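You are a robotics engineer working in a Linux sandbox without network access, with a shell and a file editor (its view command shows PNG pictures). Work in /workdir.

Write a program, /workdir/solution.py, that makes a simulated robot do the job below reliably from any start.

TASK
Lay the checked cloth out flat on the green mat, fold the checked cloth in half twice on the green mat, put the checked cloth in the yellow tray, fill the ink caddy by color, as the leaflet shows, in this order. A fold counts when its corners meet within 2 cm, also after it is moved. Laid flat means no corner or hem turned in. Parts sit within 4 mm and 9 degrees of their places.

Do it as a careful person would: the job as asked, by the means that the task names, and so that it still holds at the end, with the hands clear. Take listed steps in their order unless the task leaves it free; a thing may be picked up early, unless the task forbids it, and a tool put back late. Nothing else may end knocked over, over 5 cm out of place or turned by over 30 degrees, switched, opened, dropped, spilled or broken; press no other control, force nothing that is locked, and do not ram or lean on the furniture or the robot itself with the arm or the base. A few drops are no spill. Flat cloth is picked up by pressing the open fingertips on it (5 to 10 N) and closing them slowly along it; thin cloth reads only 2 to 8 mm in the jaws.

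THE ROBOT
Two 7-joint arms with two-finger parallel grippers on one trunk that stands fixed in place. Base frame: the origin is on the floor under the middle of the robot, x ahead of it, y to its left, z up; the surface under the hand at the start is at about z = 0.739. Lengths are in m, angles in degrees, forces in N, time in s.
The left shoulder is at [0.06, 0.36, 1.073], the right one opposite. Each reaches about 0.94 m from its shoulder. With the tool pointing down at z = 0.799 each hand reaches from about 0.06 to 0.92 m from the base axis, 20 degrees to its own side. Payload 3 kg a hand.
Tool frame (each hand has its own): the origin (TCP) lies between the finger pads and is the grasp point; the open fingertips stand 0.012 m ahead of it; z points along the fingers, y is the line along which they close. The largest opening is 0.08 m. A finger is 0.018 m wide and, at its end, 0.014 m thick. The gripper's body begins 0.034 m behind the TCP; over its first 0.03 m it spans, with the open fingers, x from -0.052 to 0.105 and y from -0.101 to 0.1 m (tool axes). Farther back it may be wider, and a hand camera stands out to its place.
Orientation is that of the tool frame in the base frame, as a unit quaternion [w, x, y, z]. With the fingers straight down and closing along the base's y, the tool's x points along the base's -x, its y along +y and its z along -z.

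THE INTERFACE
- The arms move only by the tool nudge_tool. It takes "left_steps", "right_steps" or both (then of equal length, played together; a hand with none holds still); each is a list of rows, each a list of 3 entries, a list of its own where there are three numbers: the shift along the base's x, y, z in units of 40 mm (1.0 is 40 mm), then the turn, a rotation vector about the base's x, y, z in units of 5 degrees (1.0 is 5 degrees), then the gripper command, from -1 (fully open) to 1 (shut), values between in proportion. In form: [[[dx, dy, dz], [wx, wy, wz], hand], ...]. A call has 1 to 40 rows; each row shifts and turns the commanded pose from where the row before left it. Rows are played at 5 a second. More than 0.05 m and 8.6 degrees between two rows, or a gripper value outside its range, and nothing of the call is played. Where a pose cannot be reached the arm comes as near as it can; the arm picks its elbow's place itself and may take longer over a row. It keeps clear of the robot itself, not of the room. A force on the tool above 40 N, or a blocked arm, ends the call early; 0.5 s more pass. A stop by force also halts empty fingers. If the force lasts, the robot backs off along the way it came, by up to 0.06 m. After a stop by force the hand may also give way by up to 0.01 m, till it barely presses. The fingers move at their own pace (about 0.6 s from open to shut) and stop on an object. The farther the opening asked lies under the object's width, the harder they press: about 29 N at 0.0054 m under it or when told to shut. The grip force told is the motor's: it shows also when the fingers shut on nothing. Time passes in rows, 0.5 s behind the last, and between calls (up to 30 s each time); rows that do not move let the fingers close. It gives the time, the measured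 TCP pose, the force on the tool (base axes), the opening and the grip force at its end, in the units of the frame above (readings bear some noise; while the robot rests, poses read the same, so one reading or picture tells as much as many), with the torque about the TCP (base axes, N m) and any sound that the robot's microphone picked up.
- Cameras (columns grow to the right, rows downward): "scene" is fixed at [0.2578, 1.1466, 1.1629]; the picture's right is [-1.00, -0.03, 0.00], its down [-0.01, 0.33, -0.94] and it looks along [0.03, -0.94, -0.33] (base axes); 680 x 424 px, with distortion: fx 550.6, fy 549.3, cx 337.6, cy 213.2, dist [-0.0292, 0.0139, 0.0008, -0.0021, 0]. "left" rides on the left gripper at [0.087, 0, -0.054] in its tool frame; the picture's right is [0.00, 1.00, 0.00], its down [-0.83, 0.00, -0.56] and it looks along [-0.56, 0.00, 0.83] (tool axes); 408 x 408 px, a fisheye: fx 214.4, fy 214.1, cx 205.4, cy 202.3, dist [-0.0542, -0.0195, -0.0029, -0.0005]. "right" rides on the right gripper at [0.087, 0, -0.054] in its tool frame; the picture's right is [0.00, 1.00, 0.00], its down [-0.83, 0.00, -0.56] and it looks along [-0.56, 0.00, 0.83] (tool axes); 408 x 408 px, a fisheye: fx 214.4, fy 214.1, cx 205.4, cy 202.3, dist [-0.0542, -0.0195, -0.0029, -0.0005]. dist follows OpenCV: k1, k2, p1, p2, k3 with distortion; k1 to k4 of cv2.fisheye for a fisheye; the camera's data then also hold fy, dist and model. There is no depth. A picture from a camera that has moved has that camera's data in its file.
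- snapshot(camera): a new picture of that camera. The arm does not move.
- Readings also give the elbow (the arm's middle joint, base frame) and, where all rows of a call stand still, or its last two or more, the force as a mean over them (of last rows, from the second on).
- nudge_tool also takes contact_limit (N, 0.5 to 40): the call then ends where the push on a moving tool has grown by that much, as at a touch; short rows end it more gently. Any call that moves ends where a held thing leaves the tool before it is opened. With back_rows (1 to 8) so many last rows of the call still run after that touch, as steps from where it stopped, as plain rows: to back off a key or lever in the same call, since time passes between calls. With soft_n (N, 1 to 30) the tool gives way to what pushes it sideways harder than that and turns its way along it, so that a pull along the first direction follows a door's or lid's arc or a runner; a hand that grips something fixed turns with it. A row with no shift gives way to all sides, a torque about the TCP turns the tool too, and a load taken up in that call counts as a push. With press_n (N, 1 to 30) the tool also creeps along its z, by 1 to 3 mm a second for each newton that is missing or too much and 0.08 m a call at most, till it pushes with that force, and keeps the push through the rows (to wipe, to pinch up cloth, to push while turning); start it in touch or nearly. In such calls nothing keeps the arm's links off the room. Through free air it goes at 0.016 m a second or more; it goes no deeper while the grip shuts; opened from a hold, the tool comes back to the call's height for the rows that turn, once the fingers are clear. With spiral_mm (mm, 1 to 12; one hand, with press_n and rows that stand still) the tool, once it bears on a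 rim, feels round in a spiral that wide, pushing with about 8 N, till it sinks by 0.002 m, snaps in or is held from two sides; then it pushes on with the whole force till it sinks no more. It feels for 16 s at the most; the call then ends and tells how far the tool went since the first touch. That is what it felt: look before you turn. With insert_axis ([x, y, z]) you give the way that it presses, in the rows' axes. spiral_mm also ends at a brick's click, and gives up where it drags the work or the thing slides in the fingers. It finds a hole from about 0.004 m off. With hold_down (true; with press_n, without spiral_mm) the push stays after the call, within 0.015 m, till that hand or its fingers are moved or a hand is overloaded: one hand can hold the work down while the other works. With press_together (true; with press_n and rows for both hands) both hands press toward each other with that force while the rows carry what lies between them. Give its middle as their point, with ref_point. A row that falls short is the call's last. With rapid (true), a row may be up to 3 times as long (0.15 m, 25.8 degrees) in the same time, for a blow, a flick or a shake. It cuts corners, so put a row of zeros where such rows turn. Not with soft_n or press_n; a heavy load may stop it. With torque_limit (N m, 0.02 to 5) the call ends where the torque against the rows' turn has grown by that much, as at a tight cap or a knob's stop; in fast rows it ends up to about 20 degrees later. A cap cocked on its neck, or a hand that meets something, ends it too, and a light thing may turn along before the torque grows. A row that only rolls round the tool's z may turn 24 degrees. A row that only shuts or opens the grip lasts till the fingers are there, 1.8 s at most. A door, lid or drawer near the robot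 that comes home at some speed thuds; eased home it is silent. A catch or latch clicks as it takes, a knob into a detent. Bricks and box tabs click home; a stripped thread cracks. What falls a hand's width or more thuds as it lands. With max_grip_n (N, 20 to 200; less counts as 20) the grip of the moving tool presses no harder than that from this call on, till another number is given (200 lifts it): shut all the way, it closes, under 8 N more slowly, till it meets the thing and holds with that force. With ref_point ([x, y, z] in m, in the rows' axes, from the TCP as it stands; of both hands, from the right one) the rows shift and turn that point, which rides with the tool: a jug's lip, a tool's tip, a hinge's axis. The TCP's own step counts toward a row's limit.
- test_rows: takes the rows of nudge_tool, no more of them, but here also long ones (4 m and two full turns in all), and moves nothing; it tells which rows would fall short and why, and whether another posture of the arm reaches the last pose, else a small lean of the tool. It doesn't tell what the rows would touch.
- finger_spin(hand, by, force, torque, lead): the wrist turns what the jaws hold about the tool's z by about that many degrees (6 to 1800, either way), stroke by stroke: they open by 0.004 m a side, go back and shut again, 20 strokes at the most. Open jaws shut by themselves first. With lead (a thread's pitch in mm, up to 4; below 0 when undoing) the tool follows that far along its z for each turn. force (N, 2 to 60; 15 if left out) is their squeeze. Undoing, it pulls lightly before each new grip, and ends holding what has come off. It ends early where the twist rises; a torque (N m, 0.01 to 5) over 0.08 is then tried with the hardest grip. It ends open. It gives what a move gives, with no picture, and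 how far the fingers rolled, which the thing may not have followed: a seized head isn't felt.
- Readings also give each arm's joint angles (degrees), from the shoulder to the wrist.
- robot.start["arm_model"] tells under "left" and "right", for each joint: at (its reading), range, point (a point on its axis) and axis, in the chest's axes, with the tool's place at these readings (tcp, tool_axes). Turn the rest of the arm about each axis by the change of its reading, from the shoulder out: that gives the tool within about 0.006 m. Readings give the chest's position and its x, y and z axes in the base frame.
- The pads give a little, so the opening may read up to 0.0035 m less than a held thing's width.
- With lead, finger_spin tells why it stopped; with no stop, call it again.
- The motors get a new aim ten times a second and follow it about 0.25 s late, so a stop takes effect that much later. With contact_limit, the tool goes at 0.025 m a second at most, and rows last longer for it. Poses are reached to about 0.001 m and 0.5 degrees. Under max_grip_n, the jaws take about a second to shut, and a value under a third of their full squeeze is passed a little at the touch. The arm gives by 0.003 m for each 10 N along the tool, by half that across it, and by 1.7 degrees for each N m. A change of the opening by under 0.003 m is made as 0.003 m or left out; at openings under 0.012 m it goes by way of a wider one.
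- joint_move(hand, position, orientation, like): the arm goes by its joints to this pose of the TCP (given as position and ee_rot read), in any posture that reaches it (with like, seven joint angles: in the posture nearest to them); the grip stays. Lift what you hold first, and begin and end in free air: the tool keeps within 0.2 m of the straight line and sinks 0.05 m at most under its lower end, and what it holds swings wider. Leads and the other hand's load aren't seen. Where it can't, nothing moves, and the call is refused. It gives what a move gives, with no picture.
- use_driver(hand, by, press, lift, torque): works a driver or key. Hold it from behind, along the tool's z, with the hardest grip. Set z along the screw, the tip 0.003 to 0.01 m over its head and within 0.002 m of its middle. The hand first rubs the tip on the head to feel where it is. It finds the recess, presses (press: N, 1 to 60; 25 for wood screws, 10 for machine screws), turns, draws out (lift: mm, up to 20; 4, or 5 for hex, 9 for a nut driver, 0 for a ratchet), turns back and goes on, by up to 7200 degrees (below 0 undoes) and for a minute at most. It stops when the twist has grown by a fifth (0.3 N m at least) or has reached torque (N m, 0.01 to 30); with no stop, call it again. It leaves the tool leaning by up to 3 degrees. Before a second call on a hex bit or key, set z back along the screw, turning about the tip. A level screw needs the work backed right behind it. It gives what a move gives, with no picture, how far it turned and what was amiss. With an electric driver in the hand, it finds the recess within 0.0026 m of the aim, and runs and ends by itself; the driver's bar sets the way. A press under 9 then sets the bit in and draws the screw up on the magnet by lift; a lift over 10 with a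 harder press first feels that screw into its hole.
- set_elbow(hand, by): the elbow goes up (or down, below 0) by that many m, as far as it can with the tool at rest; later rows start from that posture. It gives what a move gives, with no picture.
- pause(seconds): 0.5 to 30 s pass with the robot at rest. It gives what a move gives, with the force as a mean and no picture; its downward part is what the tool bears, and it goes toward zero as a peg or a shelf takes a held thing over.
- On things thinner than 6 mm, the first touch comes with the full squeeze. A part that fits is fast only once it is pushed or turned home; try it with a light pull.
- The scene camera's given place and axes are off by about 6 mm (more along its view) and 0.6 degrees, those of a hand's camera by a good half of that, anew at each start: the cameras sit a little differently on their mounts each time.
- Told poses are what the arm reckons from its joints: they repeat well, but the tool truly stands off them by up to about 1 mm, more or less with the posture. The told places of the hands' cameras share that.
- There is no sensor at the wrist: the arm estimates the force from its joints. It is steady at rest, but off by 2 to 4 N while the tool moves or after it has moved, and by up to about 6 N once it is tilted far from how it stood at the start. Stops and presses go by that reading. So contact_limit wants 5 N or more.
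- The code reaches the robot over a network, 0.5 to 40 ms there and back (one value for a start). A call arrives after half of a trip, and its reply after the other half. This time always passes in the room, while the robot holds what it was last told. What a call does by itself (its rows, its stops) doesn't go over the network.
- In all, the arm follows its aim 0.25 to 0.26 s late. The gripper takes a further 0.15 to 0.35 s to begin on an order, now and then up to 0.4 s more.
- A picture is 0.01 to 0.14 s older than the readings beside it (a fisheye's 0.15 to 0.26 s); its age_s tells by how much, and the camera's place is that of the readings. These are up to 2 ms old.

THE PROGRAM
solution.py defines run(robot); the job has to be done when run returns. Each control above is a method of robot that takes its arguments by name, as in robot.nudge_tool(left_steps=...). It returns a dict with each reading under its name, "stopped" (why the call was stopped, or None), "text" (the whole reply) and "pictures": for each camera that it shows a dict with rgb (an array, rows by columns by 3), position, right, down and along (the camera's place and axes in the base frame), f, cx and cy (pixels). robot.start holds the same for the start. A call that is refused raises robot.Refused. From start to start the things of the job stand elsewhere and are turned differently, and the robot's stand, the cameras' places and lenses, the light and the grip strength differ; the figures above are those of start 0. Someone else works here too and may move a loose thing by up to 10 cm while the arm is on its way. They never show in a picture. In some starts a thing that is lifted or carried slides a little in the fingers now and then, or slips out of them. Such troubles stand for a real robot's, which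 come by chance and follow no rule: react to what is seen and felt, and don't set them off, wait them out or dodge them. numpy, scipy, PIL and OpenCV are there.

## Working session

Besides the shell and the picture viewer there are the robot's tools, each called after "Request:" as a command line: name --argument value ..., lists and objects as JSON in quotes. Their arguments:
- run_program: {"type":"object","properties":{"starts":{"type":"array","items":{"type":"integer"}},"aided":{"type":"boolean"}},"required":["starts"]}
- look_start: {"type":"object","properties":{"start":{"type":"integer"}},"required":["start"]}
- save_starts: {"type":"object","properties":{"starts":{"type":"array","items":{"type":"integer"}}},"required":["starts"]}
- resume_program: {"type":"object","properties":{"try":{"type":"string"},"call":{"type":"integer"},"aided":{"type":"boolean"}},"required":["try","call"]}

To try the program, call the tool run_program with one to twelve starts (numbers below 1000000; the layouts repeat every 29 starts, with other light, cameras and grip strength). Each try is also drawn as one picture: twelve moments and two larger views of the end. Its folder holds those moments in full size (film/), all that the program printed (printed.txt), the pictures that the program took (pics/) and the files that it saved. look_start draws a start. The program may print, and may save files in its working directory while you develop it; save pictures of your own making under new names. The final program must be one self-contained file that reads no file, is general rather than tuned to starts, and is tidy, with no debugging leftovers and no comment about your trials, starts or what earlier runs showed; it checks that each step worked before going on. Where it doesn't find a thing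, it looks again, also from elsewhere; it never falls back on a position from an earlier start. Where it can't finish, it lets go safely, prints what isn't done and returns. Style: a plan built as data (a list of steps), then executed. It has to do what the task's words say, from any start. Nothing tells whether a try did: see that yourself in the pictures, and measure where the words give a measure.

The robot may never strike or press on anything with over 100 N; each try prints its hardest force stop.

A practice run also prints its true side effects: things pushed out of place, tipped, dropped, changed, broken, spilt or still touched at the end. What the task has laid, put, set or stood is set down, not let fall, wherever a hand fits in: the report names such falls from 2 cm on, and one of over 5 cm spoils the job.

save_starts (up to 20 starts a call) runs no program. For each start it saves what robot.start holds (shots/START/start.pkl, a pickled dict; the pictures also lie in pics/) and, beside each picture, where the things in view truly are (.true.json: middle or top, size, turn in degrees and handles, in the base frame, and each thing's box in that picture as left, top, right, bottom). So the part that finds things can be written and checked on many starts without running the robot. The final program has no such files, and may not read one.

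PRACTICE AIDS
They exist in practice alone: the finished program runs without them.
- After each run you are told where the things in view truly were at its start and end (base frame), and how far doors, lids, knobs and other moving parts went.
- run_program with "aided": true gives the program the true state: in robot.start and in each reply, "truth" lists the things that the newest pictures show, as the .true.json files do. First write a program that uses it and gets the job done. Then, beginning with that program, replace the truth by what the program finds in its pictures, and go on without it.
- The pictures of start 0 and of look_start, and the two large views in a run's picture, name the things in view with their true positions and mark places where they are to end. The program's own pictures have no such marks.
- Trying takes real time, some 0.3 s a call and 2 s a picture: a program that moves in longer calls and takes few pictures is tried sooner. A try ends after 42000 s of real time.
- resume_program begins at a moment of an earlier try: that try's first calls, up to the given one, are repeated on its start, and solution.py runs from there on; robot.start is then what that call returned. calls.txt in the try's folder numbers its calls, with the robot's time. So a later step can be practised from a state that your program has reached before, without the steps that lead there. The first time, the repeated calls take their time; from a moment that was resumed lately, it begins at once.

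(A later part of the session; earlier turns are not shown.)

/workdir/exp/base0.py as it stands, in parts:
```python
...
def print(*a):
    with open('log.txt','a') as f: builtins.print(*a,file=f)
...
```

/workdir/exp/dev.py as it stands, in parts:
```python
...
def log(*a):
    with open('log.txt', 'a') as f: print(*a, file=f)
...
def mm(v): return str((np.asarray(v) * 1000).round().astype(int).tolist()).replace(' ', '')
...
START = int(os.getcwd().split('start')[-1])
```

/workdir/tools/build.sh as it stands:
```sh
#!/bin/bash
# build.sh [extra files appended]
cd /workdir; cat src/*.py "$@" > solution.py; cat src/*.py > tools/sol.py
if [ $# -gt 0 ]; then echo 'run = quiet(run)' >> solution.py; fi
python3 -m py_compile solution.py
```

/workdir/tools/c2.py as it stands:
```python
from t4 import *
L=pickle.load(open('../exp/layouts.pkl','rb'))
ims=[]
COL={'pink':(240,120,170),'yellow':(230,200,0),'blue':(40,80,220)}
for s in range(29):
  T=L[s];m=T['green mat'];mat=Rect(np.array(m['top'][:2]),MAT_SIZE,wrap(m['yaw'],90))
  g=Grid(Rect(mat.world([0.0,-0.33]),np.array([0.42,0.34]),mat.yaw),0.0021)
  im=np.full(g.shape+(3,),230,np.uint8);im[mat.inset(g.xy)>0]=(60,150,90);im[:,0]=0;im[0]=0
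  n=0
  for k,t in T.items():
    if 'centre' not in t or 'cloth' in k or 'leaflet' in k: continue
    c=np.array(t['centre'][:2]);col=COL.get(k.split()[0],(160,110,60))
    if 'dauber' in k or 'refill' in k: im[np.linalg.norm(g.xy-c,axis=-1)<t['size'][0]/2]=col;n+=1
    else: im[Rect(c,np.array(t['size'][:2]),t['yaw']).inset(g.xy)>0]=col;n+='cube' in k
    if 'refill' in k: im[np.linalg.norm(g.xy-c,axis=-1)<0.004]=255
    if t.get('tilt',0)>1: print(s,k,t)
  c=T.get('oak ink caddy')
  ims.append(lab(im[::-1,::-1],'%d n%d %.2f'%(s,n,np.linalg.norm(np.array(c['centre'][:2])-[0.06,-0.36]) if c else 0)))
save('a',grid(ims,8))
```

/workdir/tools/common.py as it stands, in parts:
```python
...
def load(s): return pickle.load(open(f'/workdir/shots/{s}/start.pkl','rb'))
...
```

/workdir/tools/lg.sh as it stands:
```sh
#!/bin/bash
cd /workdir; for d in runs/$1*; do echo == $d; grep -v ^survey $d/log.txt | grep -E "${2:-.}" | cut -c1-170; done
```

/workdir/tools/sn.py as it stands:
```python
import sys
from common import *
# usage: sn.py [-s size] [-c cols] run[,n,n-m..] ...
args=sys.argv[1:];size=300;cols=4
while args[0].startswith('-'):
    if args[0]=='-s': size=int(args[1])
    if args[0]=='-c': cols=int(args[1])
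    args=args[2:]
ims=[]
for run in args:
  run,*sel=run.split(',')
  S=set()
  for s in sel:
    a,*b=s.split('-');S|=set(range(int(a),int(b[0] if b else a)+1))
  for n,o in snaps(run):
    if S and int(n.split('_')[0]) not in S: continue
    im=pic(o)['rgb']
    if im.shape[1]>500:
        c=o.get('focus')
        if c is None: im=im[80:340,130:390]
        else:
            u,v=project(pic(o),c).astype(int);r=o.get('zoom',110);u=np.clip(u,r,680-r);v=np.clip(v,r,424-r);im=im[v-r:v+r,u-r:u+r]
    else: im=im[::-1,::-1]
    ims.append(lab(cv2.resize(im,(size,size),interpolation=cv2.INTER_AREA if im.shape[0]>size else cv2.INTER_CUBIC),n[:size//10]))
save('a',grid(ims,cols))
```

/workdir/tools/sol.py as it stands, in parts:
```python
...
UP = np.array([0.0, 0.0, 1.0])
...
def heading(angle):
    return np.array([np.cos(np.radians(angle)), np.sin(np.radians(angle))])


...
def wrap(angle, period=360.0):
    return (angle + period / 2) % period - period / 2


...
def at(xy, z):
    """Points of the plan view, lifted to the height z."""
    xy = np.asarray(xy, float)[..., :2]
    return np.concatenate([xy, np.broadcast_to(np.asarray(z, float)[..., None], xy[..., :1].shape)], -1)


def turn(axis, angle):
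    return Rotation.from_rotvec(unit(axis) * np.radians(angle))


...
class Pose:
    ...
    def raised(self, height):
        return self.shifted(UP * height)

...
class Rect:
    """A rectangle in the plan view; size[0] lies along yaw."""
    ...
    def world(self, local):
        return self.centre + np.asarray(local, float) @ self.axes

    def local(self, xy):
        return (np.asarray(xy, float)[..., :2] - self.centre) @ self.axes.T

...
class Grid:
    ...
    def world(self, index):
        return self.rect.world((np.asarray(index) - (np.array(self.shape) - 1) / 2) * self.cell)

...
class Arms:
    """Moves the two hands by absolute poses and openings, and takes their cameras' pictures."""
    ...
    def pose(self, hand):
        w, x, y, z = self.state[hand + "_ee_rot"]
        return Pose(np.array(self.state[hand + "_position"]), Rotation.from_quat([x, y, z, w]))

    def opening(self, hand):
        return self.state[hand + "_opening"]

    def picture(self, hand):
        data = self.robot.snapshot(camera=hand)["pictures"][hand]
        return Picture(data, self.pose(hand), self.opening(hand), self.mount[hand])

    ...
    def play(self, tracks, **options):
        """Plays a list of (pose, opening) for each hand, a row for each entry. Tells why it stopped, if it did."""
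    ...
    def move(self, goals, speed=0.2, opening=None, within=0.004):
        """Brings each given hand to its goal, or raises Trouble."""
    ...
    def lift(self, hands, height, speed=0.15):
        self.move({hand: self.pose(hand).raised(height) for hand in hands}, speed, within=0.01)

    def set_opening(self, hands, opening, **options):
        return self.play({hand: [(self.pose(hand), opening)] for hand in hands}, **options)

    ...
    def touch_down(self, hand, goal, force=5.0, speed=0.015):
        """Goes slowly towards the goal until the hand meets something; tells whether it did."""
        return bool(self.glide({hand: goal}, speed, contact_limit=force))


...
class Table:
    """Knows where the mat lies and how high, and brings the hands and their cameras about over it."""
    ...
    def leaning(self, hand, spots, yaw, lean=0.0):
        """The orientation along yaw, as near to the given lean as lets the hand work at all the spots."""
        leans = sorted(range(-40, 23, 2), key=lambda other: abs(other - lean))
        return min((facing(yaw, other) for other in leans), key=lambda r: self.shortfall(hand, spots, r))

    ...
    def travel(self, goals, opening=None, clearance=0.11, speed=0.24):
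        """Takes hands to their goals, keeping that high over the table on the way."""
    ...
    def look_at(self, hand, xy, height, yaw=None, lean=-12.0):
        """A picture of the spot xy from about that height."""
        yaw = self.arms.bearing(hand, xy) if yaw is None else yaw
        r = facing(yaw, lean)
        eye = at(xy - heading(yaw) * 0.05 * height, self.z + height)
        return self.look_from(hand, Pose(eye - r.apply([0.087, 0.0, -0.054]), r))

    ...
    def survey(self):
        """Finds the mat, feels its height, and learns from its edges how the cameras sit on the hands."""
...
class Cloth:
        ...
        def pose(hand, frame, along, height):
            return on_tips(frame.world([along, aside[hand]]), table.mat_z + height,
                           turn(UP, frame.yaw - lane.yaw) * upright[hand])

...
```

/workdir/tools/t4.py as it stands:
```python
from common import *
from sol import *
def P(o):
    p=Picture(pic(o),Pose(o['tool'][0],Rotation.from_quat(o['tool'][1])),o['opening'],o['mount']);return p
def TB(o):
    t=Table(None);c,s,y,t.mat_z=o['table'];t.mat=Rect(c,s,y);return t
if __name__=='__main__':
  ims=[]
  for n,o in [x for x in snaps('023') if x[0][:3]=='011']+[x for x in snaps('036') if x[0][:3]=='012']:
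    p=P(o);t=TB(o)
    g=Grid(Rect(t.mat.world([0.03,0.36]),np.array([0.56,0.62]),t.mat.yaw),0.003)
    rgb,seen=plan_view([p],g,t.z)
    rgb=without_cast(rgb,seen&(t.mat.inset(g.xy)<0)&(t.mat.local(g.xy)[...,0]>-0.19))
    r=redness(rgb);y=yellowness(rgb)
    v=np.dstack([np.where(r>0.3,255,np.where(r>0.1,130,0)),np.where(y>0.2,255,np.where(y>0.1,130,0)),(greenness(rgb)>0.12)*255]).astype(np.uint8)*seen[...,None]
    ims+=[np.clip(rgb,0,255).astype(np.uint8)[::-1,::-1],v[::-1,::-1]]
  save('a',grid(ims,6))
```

View /workdir/v/a.png

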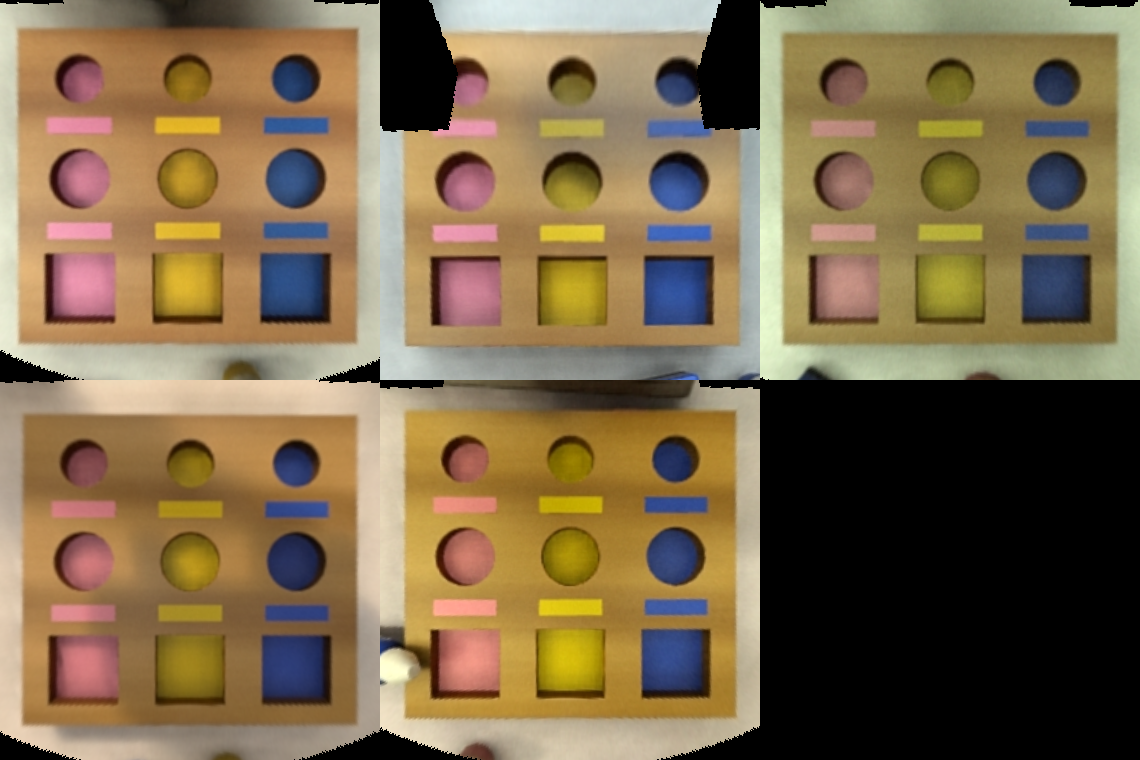

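```bash
cd /workdir/tools && sed -i "s/if 'centre' not in t or/if 'centre' not in t or 'size' not in t or/" c2.py && python3 c2.py && python3 -c "
import pickle,collections
L=pickle.load(open('../exp/layouts.pkl','rb'))
c=collections.defaultdict(list)
for s in range(29):
  for k in L[s]: c[k].append(s)
print({k:(v if len(v)<12 else len(v)) for k,v in c.items()})"
```

```text
11 yellow dauber {'name': 'yellow dauber', 'centre': [0.524, -0.156, 0.759], 'size': [0.028, 0.028, 0.052], 'yaw': 158.0, 'tilt': 5, 'foot_top_z': [0.732, 0.786]}
11 blue ink cube {'name': 'blue ink cube', 'centre': [0.468, -0.154, 0.744], 'size': [0.033, 0.033, 0.021], 'yaw': -49.0, 'tilt': 3, 'foot_top_z': [0.732, 0.756]}
14 blue ink cube {'name': 'blue ink cube', 'centre': [0.42, -0.179, 0.748], 'size': [0.033, 0.033, 0.021], 'yaw': -148.0, 'tilt': 4, 'foot_top_z': [0.736, 0.76]}
25 blue ink refill {'name': 'blue ink refill', 'centre': [0.578, -0.114, 0.767], 'size': [0.022, 0.022, 0.06], 'yaw': -75.0, 'tilt': 61, 'foot_top_z': [0.741, 0.792]}
{'checked cloth': 29, 'green mat': 29, 'yellow tray': 29, 'pink ink cube': 29, 'pink dauber': 29, 'pink ink refill': 29, 'yellow ink cube': 29, 'yellow dauber': 29, 'yellow ink refill': 29, 'blue ink cube': 29, 'blue dauber': 29, 'blue ink refill': 29, 'ink caddy leaflet': 19, 'oak ink caddy': 29, 'folded blue baby t-shirt': 13}
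```

View /workdir/v/a.png

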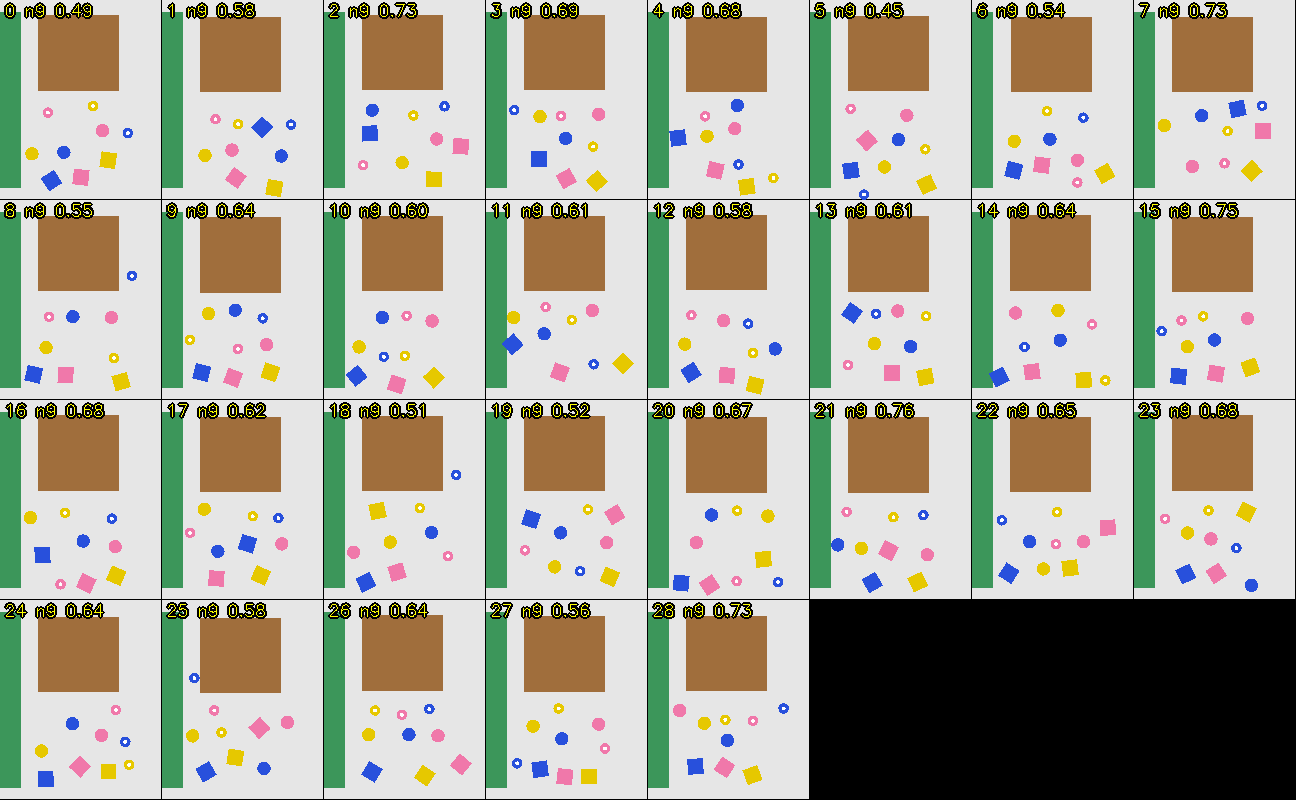

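```bash
cd /workdir && cat > exp/e30.py <<'E'
def run(robot):
    a=Arms(robot);t=Table(a);t.survey();m=t.mat;H='right'
    cc=m.world([0.097,-0.325])
    for h,y,l in ((0.24,0,-12),(0.17,-70,-15),(0.17,90,-15),(0.13,0,0)):
        t.look_at(H,cc,h,m.yaw+y,l)
    for loc in ([-0.09,-0.25],[-0.09,-0.41]): t.look_at(H,m.world(loc),0.2,m.yaw)
    c=TRUTH['oak ink caddy'];cad=Rect(np.array(c['centre'][:2]),np.array([0.158,0.17]),m.yaw)
    K={'ink refill':(0.054,0.022,0.033),'dauber':(0.004,0.028,0.040),'ink cube':(-0.051,0.033,0.026)}
    todo=[(k,col,y) for k in K for col,y in (('pink',0.054),('yellow',0),('blue',-0.054))]
    for i,(k,col,y) in enumerate(todo):
        row,w,g=K[k];T=TRUTH[col+' '+k];xy=np.array(T['centre'][:2])
        if T['tilt']>8: continue
        others=np.array([TRUTH[c2+' '+k2]['centre'][:2] for k2,c2,_ in todo[i+1:]]+list(cad.world([[-0.065,u] for u in np.linspace(-0.07,0.07,9)])))
        yaws=[m.yaw+u for u in range(-90,91,10)] if k!='ink cube' else [m.yaw+wrap(T['yaw']-m.yaw,90)+u for u in (0,90)]
        yaw=max(yaws,key=lambda u:min(0.04,min(np.linalg.norm(others-xy-s*heading(u+90)*0.032,axis=1).min() for s in (1,-1)))-abs(u-m.yaw)*1e-5)
        goal=cad.world([row,y]);r2=t.leaning(H,[goal],m.yaw);r=turn(UP,yaw-m.yaw)*r2
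        P=Pose(at(xy,t.z+g),r)
        t.travel({H:P.raised(0.06)},w+0.018,clearance=0.085);a.picture(H)
        a.move({H:P},0.1);a.set_opening([H],0.0,max_grip_n=30);o=a.opening(H)
        a.lift([H],0.075)
        off=[[0,0],[0.002,0.001],[-0.002,-0.002]][i%3] if START%2 else [0,0]
        Q=Pose(at(goal+off,t.z+0.022+g),r2)
        a.move({H:Q.raised(0.053)});a.move({H:Q.raised(0.03)},0.1);a.picture(H)
        a.move({H:Q.raised(0.004)},0.06)
        s=a.touch_down(H,Q.raised(-0.022),6);d=a.pose(H).p-Q.p
        log(col,k,'open',o,a.state[H+'_gripper_force'],'off',off,'stop',s,(d*1000).round(1),a.state[H+'_contact_force'],a.state[H+'_wrist_torque'])
        if d[2]>-0.005:
            a.picture(H)
            c0=a.state['clock'];a.play({H:[(a.pose(H),0.0)]*3},press_n=8,spiral_mm=5)
            log('  spiral',((a.pose(H).p-Q.p)*1000).round(1),'%.1f s'%(a.state['clock']-c0))
        a.set_opening([H],o+0.007);a.lift([H],0.06);a.picture(H)
        T=TRUTH[col+' '+k];log('  ->',mm(cad.local(T['centre'])-[row,y]),T['tilt'],T['yaw'],mm(np.array(T['foot_top_z'])-t.z),mm(cad.local(TRUTH['oak ink caddy']['centre'])),'t %.0f'%a.state['clock'])
    for h,y,l in ((0.2,0,-12),(0.17,-70,-15)):
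        t.look_at(H,cc,h,m.yaw+y,l)
E
tools/build.sh exp/dev.py exp/e30.py
```

```text
(no output)
```

Request:
run_program --starts '[0,11,21,20,25,8]' --aided true

```text
start 0: the program ran to its end; ended at 177 s after 132 calls; force stops 0; side effects: ink cube pink is still touched; picture: runs/062_start0/film.png
truly, at the start (base frame, m): checked cloth middle [0.328, 0.424, 0.734], its own corners [[0.221, 0.569, 0.667], [0.217, 0.268, 0.691], [0.48, 0.283, 0.742], [0.459, 0.585, 0.74]], 89% lying open; green mat top [0.433, 0.11, 0.741], turned -91.0 degrees; yellow tray top [0.581, 0.479, 0.743], turned -79.0 degrees; pink ink cube middle [0.265, -0.217, 0.75], turned -97.0 degrees; pink dauber middle [0.362, -0.264, 0.765], turned -29.0 degrees; pink ink refill middle [0.402, -0.15, 0.769], turned -87.0 degrees; yellow ink cube middle [0.3, -0.275, 0.75], turned 171.0 degrees; yellow dauber middle [0.316, -0.115, 0.765], turned -15.0 degrees; yellow ink refill middle [0.414, -0.245, 0.769], turned -78.0 degrees; blue ink cube middle [0.259, -0.155, 0.75], turned 32.0 degrees; blue dauber middle [0.318, -0.182, 0.765], turned -92.0 degrees; blue ink refill middle [0.356, -0.317, 0.769], turned -41.0 degrees; ink caddy leaflet middle [0.772, -0.036, 0.872], turned -104.0 degrees; oak ink caddy middle [0.526, -0.216, 0.75], turned -91.0 degrees; yellow tray middle [0.581, 0.479, 0.753], turned -79.0 degrees
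truly, at the end (base frame, m): checked cloth middle [0.328, 0.424, 0.734], its own corners [[0.221, 0.569, 0.667], [0.217, 0.268, 0.691], [0.48, 0.283, 0.742], [0.459, 0.585, 0.74]], 89% lying open; green mat top [0.433, 0.11, 0.741], turned -91.0 degrees; yellow tray top [0.581, 0.479, 0.743], turned -79.0 degrees; pink ink cube middle [0.265, -0.215, 0.807], turned -97.0 degrees; pink dauber middle [0.529, -0.162, 0.778], turned -29.0 degrees; pink ink refill middle [0.58, -0.162, 0.782], turned -87.0 degrees; yellow ink cube middle [0.3, -0.275, 0.75], turned 171.0 degrees; yellow dauber middle [0.53, -0.216, 0.778], turned 15.0 degrees; yellow ink refill middle [0.58, -0.216, 0.782], turned -78.0 degrees; blue ink cube middle [0.259, -0.155, 0.75], turned 32.0 degrees; blue dauber middle [0.53, -0.27, 0.778], turned -92.0 degrees; blue ink refill middle [0.58, -0.27, 0.782], turned 20.0 degrees; oak ink caddy middle [0.526, -0.216, 0.75], turned -91.0 degrees; yellow tray middle [0.581, 0.479, 0.753], turned -79.0 degrees
CRASH Trouble('a hand cannot reach its goal') [('_w', 1059), ('run', 1124), ('lift', 376), ('move', 373)]

start 11: the program ran to its end; ended at 235 s after 178 calls; force stops 0; side effects: none; picture: runs/062_start11/film.png
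truly, at the start (base frame, m): checked cloth middle [0.451, 0.392, 0.727], its own corners [[0.341, 0.535, 0.66], [0.342, 0.234, 0.686], [0.607, 0.255, 0.735], [0.579, 0.556, 0.733]], 90% lying open; green mat top [0.561, 0.062, 0.734], turned -90.0 degrees; yellow tray top [0.708, 0.434, 0.736], turned -95.0 degrees; pink ink cube middle [0.409, -0.253, 0.742], turned -110.0 degrees; pink dauber middle [0.539, -0.321, 0.758], turned -89.0 degrees; pink ink refill middle [0.546, -0.223, 0.762], turned -165.0 degrees; yellow ink cube middle [0.428, -0.386, 0.742], turned -45.0 degrees; yellow dauber middle [0.524, -0.156, 0.759], turned 158.0 degrees; yellow ink refill middle [0.519, -0.278, 0.762], turned -167.0 degrees; blue ink cube middle [0.468, -0.154, 0.744], turned -49.0 degrees; blue dauber middle [0.49, -0.22, 0.758], turned -7.0 degrees; blue ink refill middle [0.426, -0.324, 0.762], turned 34.0 degrees; oak ink caddy middle [0.658, -0.263, 0.743], turned -90.0 degrees; yellow tray middle [0.708, 0.434, 0.746], turned -95.0 degrees; ink caddy leaflet middle [0.903, 0.0, 0.865], turned -94.0 degrees
truly, at the end (base frame, m): checked cloth middle [0.451, 0.392, 0.727], its own corners [[0.341, 0.535, 0.66], [0.342, 0.234, 0.686], [0.607, 0.255, 0.735], [0.579, 0.556, 0.733]], 90% lying open; green mat top [0.561, 0.062, 0.734], turned -90.0 degrees; yellow tray top [0.708, 0.434, 0.736], turned -95.0 degrees; pink ink cube middle [0.606, -0.208, 0.755], turned -90.0 degrees; pink dauber middle [0.661, -0.208, 0.771], turned -88.0 degrees; pink ink refill middle [0.71, -0.208, 0.775], turned -176.0 degrees; yellow ink cube middle [0.604, -0.262, 0.755], turned 0.0 degrees; yellow dauber middle [0.659, -0.262, 0.771], turned 157.0 degrees; yellow ink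 refill middle [0.71, -0.262, 0.775], turned -128.0 degrees; blue ink cube middle [0.604, -0.316, 0.755], turned -90.0 degrees; blue dauber middle [0.66, -0.316, 0.771], turned -8.0 degrees; blue ink refill middle [0.709, -0.317, 0.775], turned 73.0 degrees; oak ink caddy middle [0.656, -0.262, 0.743], turned -90.0 degrees; blue album page middle [0.7, -0.658, 0.737], turned -91.0 degrees; pink album page middle [0.82, -0.658, 0.737], turned -88.0 degrees; ink caddy leaflet middle [0.903, 0.0, 0.865], turned -94.0 degrees

start 21: the program ran to its end; ended at 251 s after 185 calls; force stops 0; side effects: none; picture: runs/062_start21/film.png
truly, at the start (base frame, m): checked cloth middle [0.543, 0.29, 0.733], its own corners [[0.421, 0.447, 0.688], [0.453, 0.148, 0.663], [0.688, 0.141, 0.741], [0.682, 0.444, 0.739]], 86% lying open; green mat top [0.689, -0.038, 0.74], turned -84.0 degrees; yellow tray top [0.803, 0.347, 0.742], turned -79.0 degrees; pink ink cube middle [0.617, -0.372, 0.749], turned 69.0 degrees; pink dauber middle [0.617, -0.454, 0.764], turned -104.0 degrees; pink ink refill middle [0.689, -0.276, 0.768], turned 115.0 degrees; yellow ink cube middle [0.558, -0.44, 0.749], turned 121.0 degrees; yellow dauber middle [0.616, -0.315, 0.764], turned -88.0 degrees; yellow ink refill middle [0.688, -0.375, 0.768], turned -133.0 degrees; blue ink cube middle [0.547, -0.345, 0.749], turned 36.0 degrees; blue dauber middle [0.618, -0.265, 0.764], turned 33.0 degrees; blue ink refill middle [0.699, -0.437, 0.768], turned -38.0 degrees; oak ink caddy middle [0.817, -0.351, 0.749], turned -84.0 degrees
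truly, at the end (base frame, m): checked cloth middle [0.543, 0.29, 0.733], its own corners [[0.421, 0.447, 0.688], [0.453, 0.148, 0.663], [0.688, 0.141, 0.741], [0.682, 0.444, 0.739]], 86% lying open; green mat top [0.689, -0.038, 0.74], turned -84.0 degrees; yellow tray top [0.803, 0.347, 0.742], turned -79.0 degrees; pink ink cube middle [0.761, -0.306, 0.762], turned 95.0 degrees; pink dauber middle [0.814, -0.302, 0.777], turned -104.0 degrees; pink ink refill middle [0.864, -0.295, 0.781], turned 115.0 degrees; yellow ink cube middle [0.764, -0.358, 0.762], turned 95.0 degrees; yellow dauber middle [0.819, -0.355, 0.777], turned -140.0 degrees; yellow ink refill middle [0.87, -0.349, 0.781], turned -103.0 degrees; blue ink cube middle [0.77, -0.414, 0.762], turned 6.0 degrees; blue dauber middle [0.824, -0.408, 0.777], turned 32.0 degrees; blue ink refill middle [0.875, -0.404, 0.781], turned -39.0 degrees; oak ink caddy middle [0.815, -0.355, 0.749], turned -85.0 degrees; ink caddy leaflet middle [1.047, -0.172, 0.871], turned -97.0 degrees; folded blue baby t-shirt middle [0.625, 0.554, 0.767]; blue album page middle [0.9, -0.74, 0.743], turned -85.0 degrees

start 20: the program ran to its end; ended at 215 s after 168 calls; force stops 0; side effects: none; picture: runs/062_start20/film.png
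truly, at the start (base frame, m): checked cloth middle [0.365, -0.148, 0.772], its own corners [[0.359, -0.089, 0.749], [0.354, -0.134, 0.746], [0.391, -0.185, 0.747], [0.411, -0.096, 0.746]], 22% lying open; green mat top [0.472, -0.456, 0.747], turned -86.0 degrees; yellow tray top [0.594, -0.098, 0.749], turned -84.0 degrees; pink ink cube middle [0.314, -0.757, 0.756], turned 128.0 degrees; pink dauber middle [0.401, -0.723, 0.771], turned -113.0 degrees; pink ink refill middle [0.326, -0.813, 0.775], turned 95.0 degrees; yellow ink cube middle [0.376, -0.866, 0.756], turned -80.0 degrees; yellow dauber middle [0.467, -0.869, 0.771], turned 129.0 degrees; yellow ink refill middle [0.474, -0.804, 0.775], turned 166.0 degrees; blue ink cube middle [0.314, -0.697, 0.756], turned 89.0 degrees; blue dauber middle [0.461, -0.751, 0.771], turned -101.0 degrees; blue ink refill middle [0.33, -0.9, 0.775], turned 113.0 degrees; folded blue baby t-shirt middle [0.429, 0.137, 0.774]; folded blue baby t-shirt middle [0.424, 0.13, 0.755]; oak ink caddy middle [0.589, -0.774, 0.756], turned -86.0 degrees; ink caddy leaflet middle [0.809, -0.489, 0.878], turned -95.0 degrees
truly, at the end (base frame, m): checked cloth middle [0.365, -0.148, 0.772], its own corners [[0.359, -0.089, 0.749], [0.354, -0.134, 0.746], [0.391, -0.185, 0.747], [0.411, -0.096, 0.746]], 22% lying open; green mat top [0.472, -0.456, 0.747], turned -86.0 degrees; pink ink cube middle [0.535, -0.724, 0.769], turned 94.0 degrees; pink dauber middle [0.588, -0.721, 0.784], turned -113.0 degrees; pink ink refill middle [0.637, -0.717, 0.788], turned 135.0 degrees; yellow ink cube middle [0.537, -0.777, 0.769], turned -86.0 degrees; yellow dauber middle [0.593, -0.774, 0.784], turned 88.0 degrees; yellow ink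 refill middle [0.641, -0.771, 0.788], turned -164.0 degrees; blue ink cube middle [0.541, -0.831, 0.769], turned 93.0 degrees; blue dauber middle [0.597, -0.827, 0.784], turned -101.0 degrees; blue ink refill middle [0.645, -0.825, 0.788], turned 114.0 degrees; oak ink caddy middle [0.588, -0.775, 0.756], turned -86.0 degrees; folded blue baby t-shirt middle [0.429, 0.137, 0.774]; folded blue baby t-shirt middle [0.424, 0.13, 0.755]; blue album page middle [0.658, -1.166, 0.75], turned -87.0 degrees; pink album page middle [0.778, -1.158, 0.75], turned -84.0 degrees

start 25: the program ran to its end; ended at 140 s after 104 calls; force stops 1, the hardest at 82 N; side effects: none; picture: runs/062_start25/film.png
truly, at the start (base frame, m): checked cloth middle [0.455, 0.471, 0.741], its own corners [[0.359, 0.631, 0.682], [0.341, 0.33, 0.685], [0.593, 0.323, 0.746], [0.602, 0.613, 0.754]], 81% lying open; green mat top [0.544, 0.116, 0.745], turned -93.0 degrees; yellow tray top [0.68, 0.477, 0.747], turned -96.0 degrees; pink ink cube middle [0.466, -0.245, 0.754], turned 39.0 degrees; pink dauber middle [0.475, -0.304, 0.769], turned 162.0 degrees; pink ink refill middle [0.508, -0.152, 0.773], turned -44.0 degrees; yellow ink cube middle [0.407, -0.191, 0.754], turned -12.0 degrees; yellow dauber middle [0.457, -0.104, 0.769], turned -129.0 degrees; yellow ink refill middle [0.461, -0.165, 0.773], turned -160.0 degrees; blue ink cube middle [0.38, -0.128, 0.754], turned 27.0 degrees; blue dauber middle [0.381, -0.25, 0.769], turned 158.0 degrees; blue ink refill middle [0.578, -0.114, 0.767], turned -75.0 degrees; oak ink caddy middle [0.621, -0.214, 0.754], turned -93.0 degrees; ink caddy leaflet middle [0.833, -0.09, 0.876], turned -97.0 degrees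; yellow tray middle [0.68, 0.477, 0.757], turned -96.0 degrees
truly, at the end (base frame, m): checked cloth middle [0.455, 0.471, 0.741], its own corners [[0.359, 0.631, 0.682], [0.341, 0.33, 0.685], [0.593, 0.323, 0.746], [0.602, 0.613, 0.754]], 81% lying open; green mat top [0.544, 0.116, 0.745], turned -93.0 degrees; yellow tray top [0.68, 0.477, 0.747], turned -96.0 degrees; pink ink cube middle [0.466, -0.245, 0.754], turned 39.0 degrees; pink dauber middle [0.386, -0.294, 0.769], turned 160.0 degrees; pink ink refill middle [0.677, -0.164, 0.786], turned -44.0 degrees; yellow ink cube middle [0.407, -0.191, 0.754], turned -12.0 degrees; yellow dauber middle [0.623, -0.214, 0.782], turned -128.0 degrees; yellow ink refill middle [0.673, -0.219, 0.786], turned 150.0 degrees; blue ink cube middle [0.38, -0.128, 0.754], turned 27.0 degrees; blue dauber middle [0.381, -0.25, 0.769], turned 158.0 degrees; blue ink refill middle [0.578, -0.114, 0.767], turned -76.0 degrees; oak ink caddy middle [0.62, -0.214, 0.754], turned -94.0 degrees; yellow tray middle [0.68, 0.477, 0.757], turned -96.0 degrees
CRASH Trouble('a hand met something on its way') [('_w', 1059), ('run', 1123), ('move', 371)]

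start 8: the program ran to its end; ended at 237 s after 177 calls; force stops 0; side effects: none; picture: runs/062_start8/film.png
truly, at the start (base frame, m): checked cloth middle [0.363, 0.378, 0.737], its own corners [[0.259, 0.538, 0.681], [0.272, 0.236, 0.667], [0.502, 0.226, 0.747], [0.503, 0.529, 0.745]], 84% lying open; green mat top [0.494, 0.043, 0.746], turned -88.0 degrees; yellow tray top [0.642, 0.406, 0.748], turned -98.0 degrees; pink ink cube middle [0.347, -0.26, 0.755], turned -90.0 degrees; pink dauber middle [0.471, -0.352, 0.77], turned -20.0 degrees; pink ink refill middle [0.468, -0.221, 0.774], turned -158.0 degrees; yellow ink cube middle [0.337, -0.377, 0.755], turned -72.0 degrees; yellow dauber middle [0.403, -0.217, 0.77], turned -149.0 degrees; yellow ink refill middle [0.386, -0.36, 0.774], turned -98.0 degrees; blue ink cube middle [0.346, -0.193, 0.755], turned -11.0 degrees; blue dauber middle [0.47, -0.271, 0.77], turned -74.0 degrees; blue ink refill middle [0.56, -0.392, 0.774], turned -82.0 degrees; oak ink caddy middle [0.603, -0.278, 0.755], turned -88.0 degrees; ink caddy leaflet middle [0.85, -0.051, 0.877], turned -99.0 degrees; yellow tray middle [0.642, 0.406, 0.758], turned -98.0 degrees
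truly, at the end (base frame, m): checked cloth middle [0.363, 0.378, 0.737], its own corners [[0.259, 0.538, 0.681], [0.272, 0.236, 0.667], [0.502, 0.226, 0.747], [0.503, 0.529, 0.745]], 84% lying open; green mat top [0.494, 0.043, 0.746], turned -88.0 degrees; yellow tray top [0.642, 0.406, 0.748], turned -98.0 degrees; pink ink cube middle [0.549, -0.226, 0.768], turned -178.0 degrees; pink dauber middle [0.604, -0.223, 0.783], turned -21.0 degrees; pink ink refill middle [0.654, -0.223, 0.787], turned -98.0 degrees; yellow ink cube middle [0.551, -0.279, 0.768], turned -88.0 degrees; yellow dauber middle [0.605, -0.277, 0.783], turned -151.0 degrees; yellow ink refill middle [0.655, -0.276, 0.787], turned -99.0 degrees; blue ink cube middle [0.552, -0.333, 0.768], turned 2.0 degrees; blue dauber middle [0.606, -0.332, 0.783], turned -75.0 degrees; blue ink refill middle [0.657, -0.33, 0.787], turned -43.0 degrees; oak ink caddy middle [0.601, -0.278, 0.755], turned -88.0 degrees; blue album page middle [0.662, -0.671, 0.749], turned -89.0 degrees; ink caddy leaflet middle [0.85, -0.051, 0.877], turned -99.0 degrees; yellow tray middle [0.642, 0.406, 0.758], turned -98.0 degrees
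```

```bash
cd /workdir && tools/lg.sh 062_start0; tools/lg.sh 062_start11;  tools/lg.sh 062_start21
```

```text
== runs/062_start0
pink ink refill open 0.0206 29.3 off [0, 0] stop True [ 0.2  0.4 -9.8] [0.3, 0.2, -0.1] [0.0, -0.02, 0.05]
  -> [-1,1] 0 -87.0 [13,73] [0,0] t 80
yellow ink refill open 0.0206 28.9 off [0, 0] stop True [ 0.2 -0.2 -8.6] [1.4, 0.9, -0.6] [-0.14, 0.11, 0.02]
  -> [0,1] 0 -78.0 [13,73] [0,0] t 96
blue ink refill open 0.0206 29.3 off [0, 0] stop True [ 0.3  0.1 -8.9] [0.4, 0.0, -1.4] [0.05, -0.08, 0.02]
  -> [0,1] 0 19.0 [13,73] [0,0] t 113
pink dauber open 0.021 29.3 off [0, 0] stop True [-0.4 -0.3 -8.1] [-0.1, 1.3, -0.3] [-0.11, -0.12, 0.02]
  -> [-2,0] 0 -29.0 [13,65] [0,0] t 129
yellow dauber open 0.0213 28.7 off [0, 0] stop True [-0.5  0.  -9. ] [0.7, 1.3, -0.4] [-0.11, 0.07, -0.01]
  -> [0,0] 0 15.0 [13,65] [0,0] t 145
blue dauber open 0.0213 28.9 off [0, 0] stop True [ 0.3  0.  -9.5] [2.2, 2.1, -1.1] [-0.31, 0.09, -0.04]
  -> [1,0] 0 -92.0 [13,65] [0,0] t 163
   !! 175.2 run.lift.move.glide right hand out of reach, approached as far as the arm can: row 3 (row 3: joint 4 at its end (1 is at the shoulder); short by 0.008 m and 0
   !! 175.9 run.lift.move.glide right hand out of reach, approached as far as the arm can: row 1 (row 1: joint 4 at its end (1 is at the shoulder); short by 0.02 m and 0.
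   !! 176.6 run.lift.move.glide right hand out of reach, approached as far as the arm can: row 1 (row 1: joint 4 at its end (1 is at the shoulder); short by 0.018 m and 0
== runs/062_start11
pink ink refill open 0.0207 27.3 off [0, 0] stop True [ 0.8 -0.2 -9.1] [-0.1, -0.4, 0.4] [-0.03, -0.06, 0.12]
  -> [-1,0] 0 -175.0 [13,74] [0,0] t 80
yellow ink refill open 0.0207 27.7 off [0.002, 0.001] stop True [ 0.7 -0.1  0.6] [-0.1, -1.0, 0.0] [0.12, -0.1, 0.07]
   !! 97.5 _run_code.<module>._w.run the right tool went since the first touch: [-0.0035, -0.0007, -0.0089] | stopped in row 3 (right hand): it sank and bears again, or i
  spiral [-3.1 -0.5 -8.3] 5.4 s
  -> [0,1] 0 -128.0 [13,74] [-1,0] t 100
blue ink refill open 0.0207 27.1 off [-0.002, -0.002] stop True [ 0.6  0.4 -9.1] [-0.6, 0.2, 0.6] [0.07, -0.23, 0.02]
  -> [-2,-1] 0 74.0 [13,74] [-1,0] t 117
pink dauber open 0.0213 28.2 off [0, 0] stop True [ 0.5  0.  -9.4] [0.8, -0.7, -1.4] [0.06, 0.06, 0.14]
  -> [0,0] 0 -88.0 [13,66] [-1,0] t 134
yellow dauber open 0.0213 27.8 off [0.002, 0.001] stop True [ 0.3  0.2 -1.8] [-0.3, 0.1, 0.1] [0.02, -0.12, 0.02]
   !! 151.6 _run_code.<module>._w.run the right tool went since the first touch: [-0.004, -0.0016, -0.009] | stopped in row 3 (right hand): it sank and bears again, or is
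  spiral [ -4.   -1.6 -11. ] 5.7 s
  -> [-2,0] 0 157.0 [13,66] [-1,0] t 154
blue dauber open 0.0213 28.8 off [-0.002, -0.002] stop True [ 0.1 -0.3  0.5] [0.3, 1.1, -0.8] [-0.17, 0.01, 0.07]
   !! 170.8 _run_code.<module>._w.run the right tool went since the first touch: [0.001, 0.0029, -0.0092] | stopped in row 3 (right hand): it sank and bears again, or is 
  spiral [ 1.2  2.6 -8.9] 4.5 s
  -> [-1,1] 0 -8.0 [13,66] [-1,1] t 173
pink ink cube open 0.0321 27.0 off [0, 0] stop True [ 0.7  0.1 -8.8] [-1.4, 0.2, 0.5] [-0.12, -0.14, 0.07]
  -> [-1,1] 0 -90.0 [13,34] [-1,1] t 189
yellow ink cube open 0.0321 27.3 off [0.002, 0.001] stop True [-0.  -0.4 -0.2] [0.3, -1.0, 0.5] [0.06, -0.09, 0.09]
   !! 207.2 _run_code.<module>._w.run the right tool went since the first touch: [-0.0048, -0.0005, -0.0091] | stopped in row 3 (right hand): it sank and bears again, or 
  spiral [-4.  -0.6 -9.4] 5.4 s
  -> [-2,1] 0 0.0 [13,34] [-2,1] t 210
blue ink cube open 0.0324 28.2 off [-0.002, -0.002] stop True [ 0.2  0.2 -0.5] [-0.7, -0.1, 0.7] [0.04, -0.22, 0.24]
   !! 226.4 _run_code.<module>._w.run the right tool went since the first touch: [-0.0005, 0.0019, -0.0095] | stopped in row 3 (right hand): it sank and bears again, or i
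  spiral [ -0.3   2.2 -10.3] 3.9 s
  -> [-3,1] 0 -90.0 [13,34] [-2,1] t 229
== runs/062_start21
pink ink refill open 0.0206 29.7 off [0, 0] stop True [ 1.  -0.3 -9.1] [-0.6, 0.3, -0.5] [-0.12, -0.05, 0.19]
  -> [1,0] 0 115.0 [14,74] [0,0] t 82
yellow ink refill open 0.0209 30.3 off [0.002, 0.001] stop True [-0.2 -0.5 -1.9] [-0.1, -0.7, -1.3] [0.12, 0.09, 0.21]
   !! 97.1 _run_code.<module>._w.run the right tool went since the first touch: [0.0015, 0.0006, -0.007] | stopped in row 3 (right hand): it sank and bears again, or is h
  spiral [ 1.3 -0.3 -9.4] 2.4 s
  -> [2,1] 0 -102.0 [14,74] [2,0] t 100
blue ink refill open 0.0209 30.3 off [-0.002, -0.002] stop True [ 0.  -0.1 -0.3] [-0.9, 1.2, -1.5] [-0.02, -0.2, 0.2]
   !! 119.8 _run_code.<module>._w.run the right tool went since the first touch: [0.0048, 0.0005, -0.009] | stopped in row 3 (right hand): it sank and bears again, or is 
  spiral [ 5.5  0.5 -9.3] 8.2 s
  -> [2,-2] 0 -39.0 [14,74] [1,-1] t 122
pink dauber open 0.0215 30.3 off [0, 0] stop True [-0.2  0.1 -0.6] [-1.1, -0.2, -1.3] [0.12, -0.08, 0.18]
   !! 139.8 _run_code.<module>._w.run the right tool went since the first touch: [0.0003, -0.0029, -0.009] | stopped in row 3 (right hand): it sank and bears again, or is
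  spiral [ 0.1 -3.  -9.7] 4.8 s
  -> [0,-2] 0 -103.0 [14,66] [1,-1] t 142
yellow dauber open 0.0215 29.8 off [0.002, 0.001] stop True [ 0.7 -0.  -0.1] [-0.1, -0.1, 0.0] [0.21, 0.04, 0.24]
   !! 161.2 _run_code.<module>._w.run the right tool went since the first touch: [-0.0021, -0.0044, -0.0089] | stopped in row 3 (right hand): it sank and bears again, or 
  spiral [-1.2 -4.4 -9.2] 5.2 s
  -> [0,-3] 0 -139.0 [14,66] [0,-2] t 164
blue dauber open 0.0212 29.9 off [-0.002, -0.002] stop True [ 0.1  0.1 -0.6] [-0.5, -1.1, 0.2] [0.09, 0.03, 0.17]
   !! 180.2 _run_code.<module>._w.run the right tool went since the first touch: [0.0009, -0.0006, -0.0089] | stopped in row 3 (right hand): it sank and bears again, or i
  spiral [ 1.3 -0.6 -9.4] 3.3 s
  -> [-1,-2] 0 33.0 [14,66] [0,-2] t 183
pink ink cube open 0.0322 30.1 off [0, 0] stop True [-0.1  0.2 -0.2] [-1.1, -0.1, -0.6] [0.01, -0.07, 0.08]
   !! 200.8 _run_code.<module>._w.run the right tool went since the first touch: [0.0023, -0.0046, -0.009] | stopped in row 3 (right hand): it sank and bears again, or is
  spiral [ 2.6 -4.4 -9.4] 5.4 s
  -> [2,-4] 0 96.0 [14,35] [1,-3] t 204
yellow ink cube open 0.0322 29.6 off [0.002, 0.001] stop True [ 0.2 -0.3 -0.4] [-0.7, 0.3, -0.7] [-0.08, -0.06, 0.15]
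   !! 222.1 _run_code.<module>._w.run the right tool went since the first touch: [-0.0016, -0.003, -0.0089] | stopped in row 3 (right hand): it sank and bears again, or i
  spiral [-1.3 -3.3 -9.2] 5.6 s
  -> [0,-2] 0 96.0 [14,35] [0,-3] t 225
blue ink cube open 0.0322 29.9 off [-0.002, -0.002] stop True [-0.2  0.2  0.1] [-0.6, 0.1, -0.1] [0.01, -0.12, 0.19]
   !! 242.3 _run_code.<module>._w.run the right tool went since the first touch: [0.0007, -0.002, -0.0091] | stopped in row 3 (right hand): it sank and bears again, or is
  spiral [ 1.4 -1.8 -9.2] 4.7 s
  -> [-2,-4] 0 6.0 [14,35] [-2,-4] t 245
```

```bash
cd /workdir && tools/lg.sh 062_start25 | tail -12 | cut -c1-150; tail -3 runs/062_start25/moves.txt | cut -c1-420; cd tools; python3 sn.py -s 330 -c 4 062_start25,23-30
```

```text
  -> [0,1] 0 -44.0 [13,73] [0,0] t 79
yellow ink refill open 0.0208 27.0 off [0.002, 0.001] stop True [ 0.6 -0.1 -0.3] [0.6, 0.5, 0.5] [0.14, 0.18, 0.16]
   !! 96.5 _run_code.<module>._w.run the right tool went since the first touch: [-0.0034, -0.0025, -0.009] | stopped in row 3 (right hand): it sank an
  spiral [-2.9 -2.5 -9.6] 5.2 s
  -> [-1,-2] 0 150.0 [13,73] [-1,0] t 99
pink dauber open 0.0 20.9 off [0, 0] stop False [  0.7  -0.  -21.7] [-1.6, -0.7, 0.2] [0.06, -0.25, -0.02]
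  -> [-233,-148] 0 160.0 [0,52] [-1,0] t 116
yellow dauber open 0.0215 26.9 off [0.002, 0.001] stop True [-0.2 -0.8 -0.6] [-1.2, 0.6, -1.1] [0.08, -0.13, 0.08]
   !! 134.1 _run_code.<module>._w.run the right tool went since the first touch: [-0.003, -0.0003, -0.0091] | stopped in row 3 (right hand): it sank a
  spiral [-2.7 -1.  -9.9] 5.4 s
  -> [-2,0] 0 -128.0 [13,65] [-1,0] t 137
   !! 140.4 _w.run.move.glide stopped in row 4 (right hand): the force on the tool passed its limit at 82 N (the readings are from after the stop); th
137.0 101 run.lift.move.glide {} ('right', 5, array([ 0.6243, -0.2143,  0.8548]), array([ 0.6242, -0.2147,  0.8553]), '0.1', 0.0283, 0.1, [-0.1, -0.7, -0.7], [1.5, 25.0, 12.9, 120.0, -9.2, 36.3, 24.3]) []
139.2 102 run.travel.move.glide {} ('right', 8, array([ 0.381 , -0.25  ,  0.8427]), array([ 0.3808, -0.2499,  0.8419]), '0.3', 0.0464, 0.0, [-0.3, -0.8, 0.3], [1.1, -3.7, 19.0, 167.1, 4.4, 16.3, 9.7]) []
140.4 103 _w.run.move.glide {} ('right', 5, array([ 0.381 , -0.25  ,  0.7827]), array([ 0.3815, -0.2496,  0.806 ]), '0.2', 0.0464, 0.0, [-0.1, -0.1, -0.5], [0.7, 5.6, 15.5, 165.7, -10.7, 9.1, 20.5]) ['stopped in row 4 (right hand): the force on the tool passed its limit at 82 N (the readings are from after the stop); the commanded pose is now the measured one']
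```

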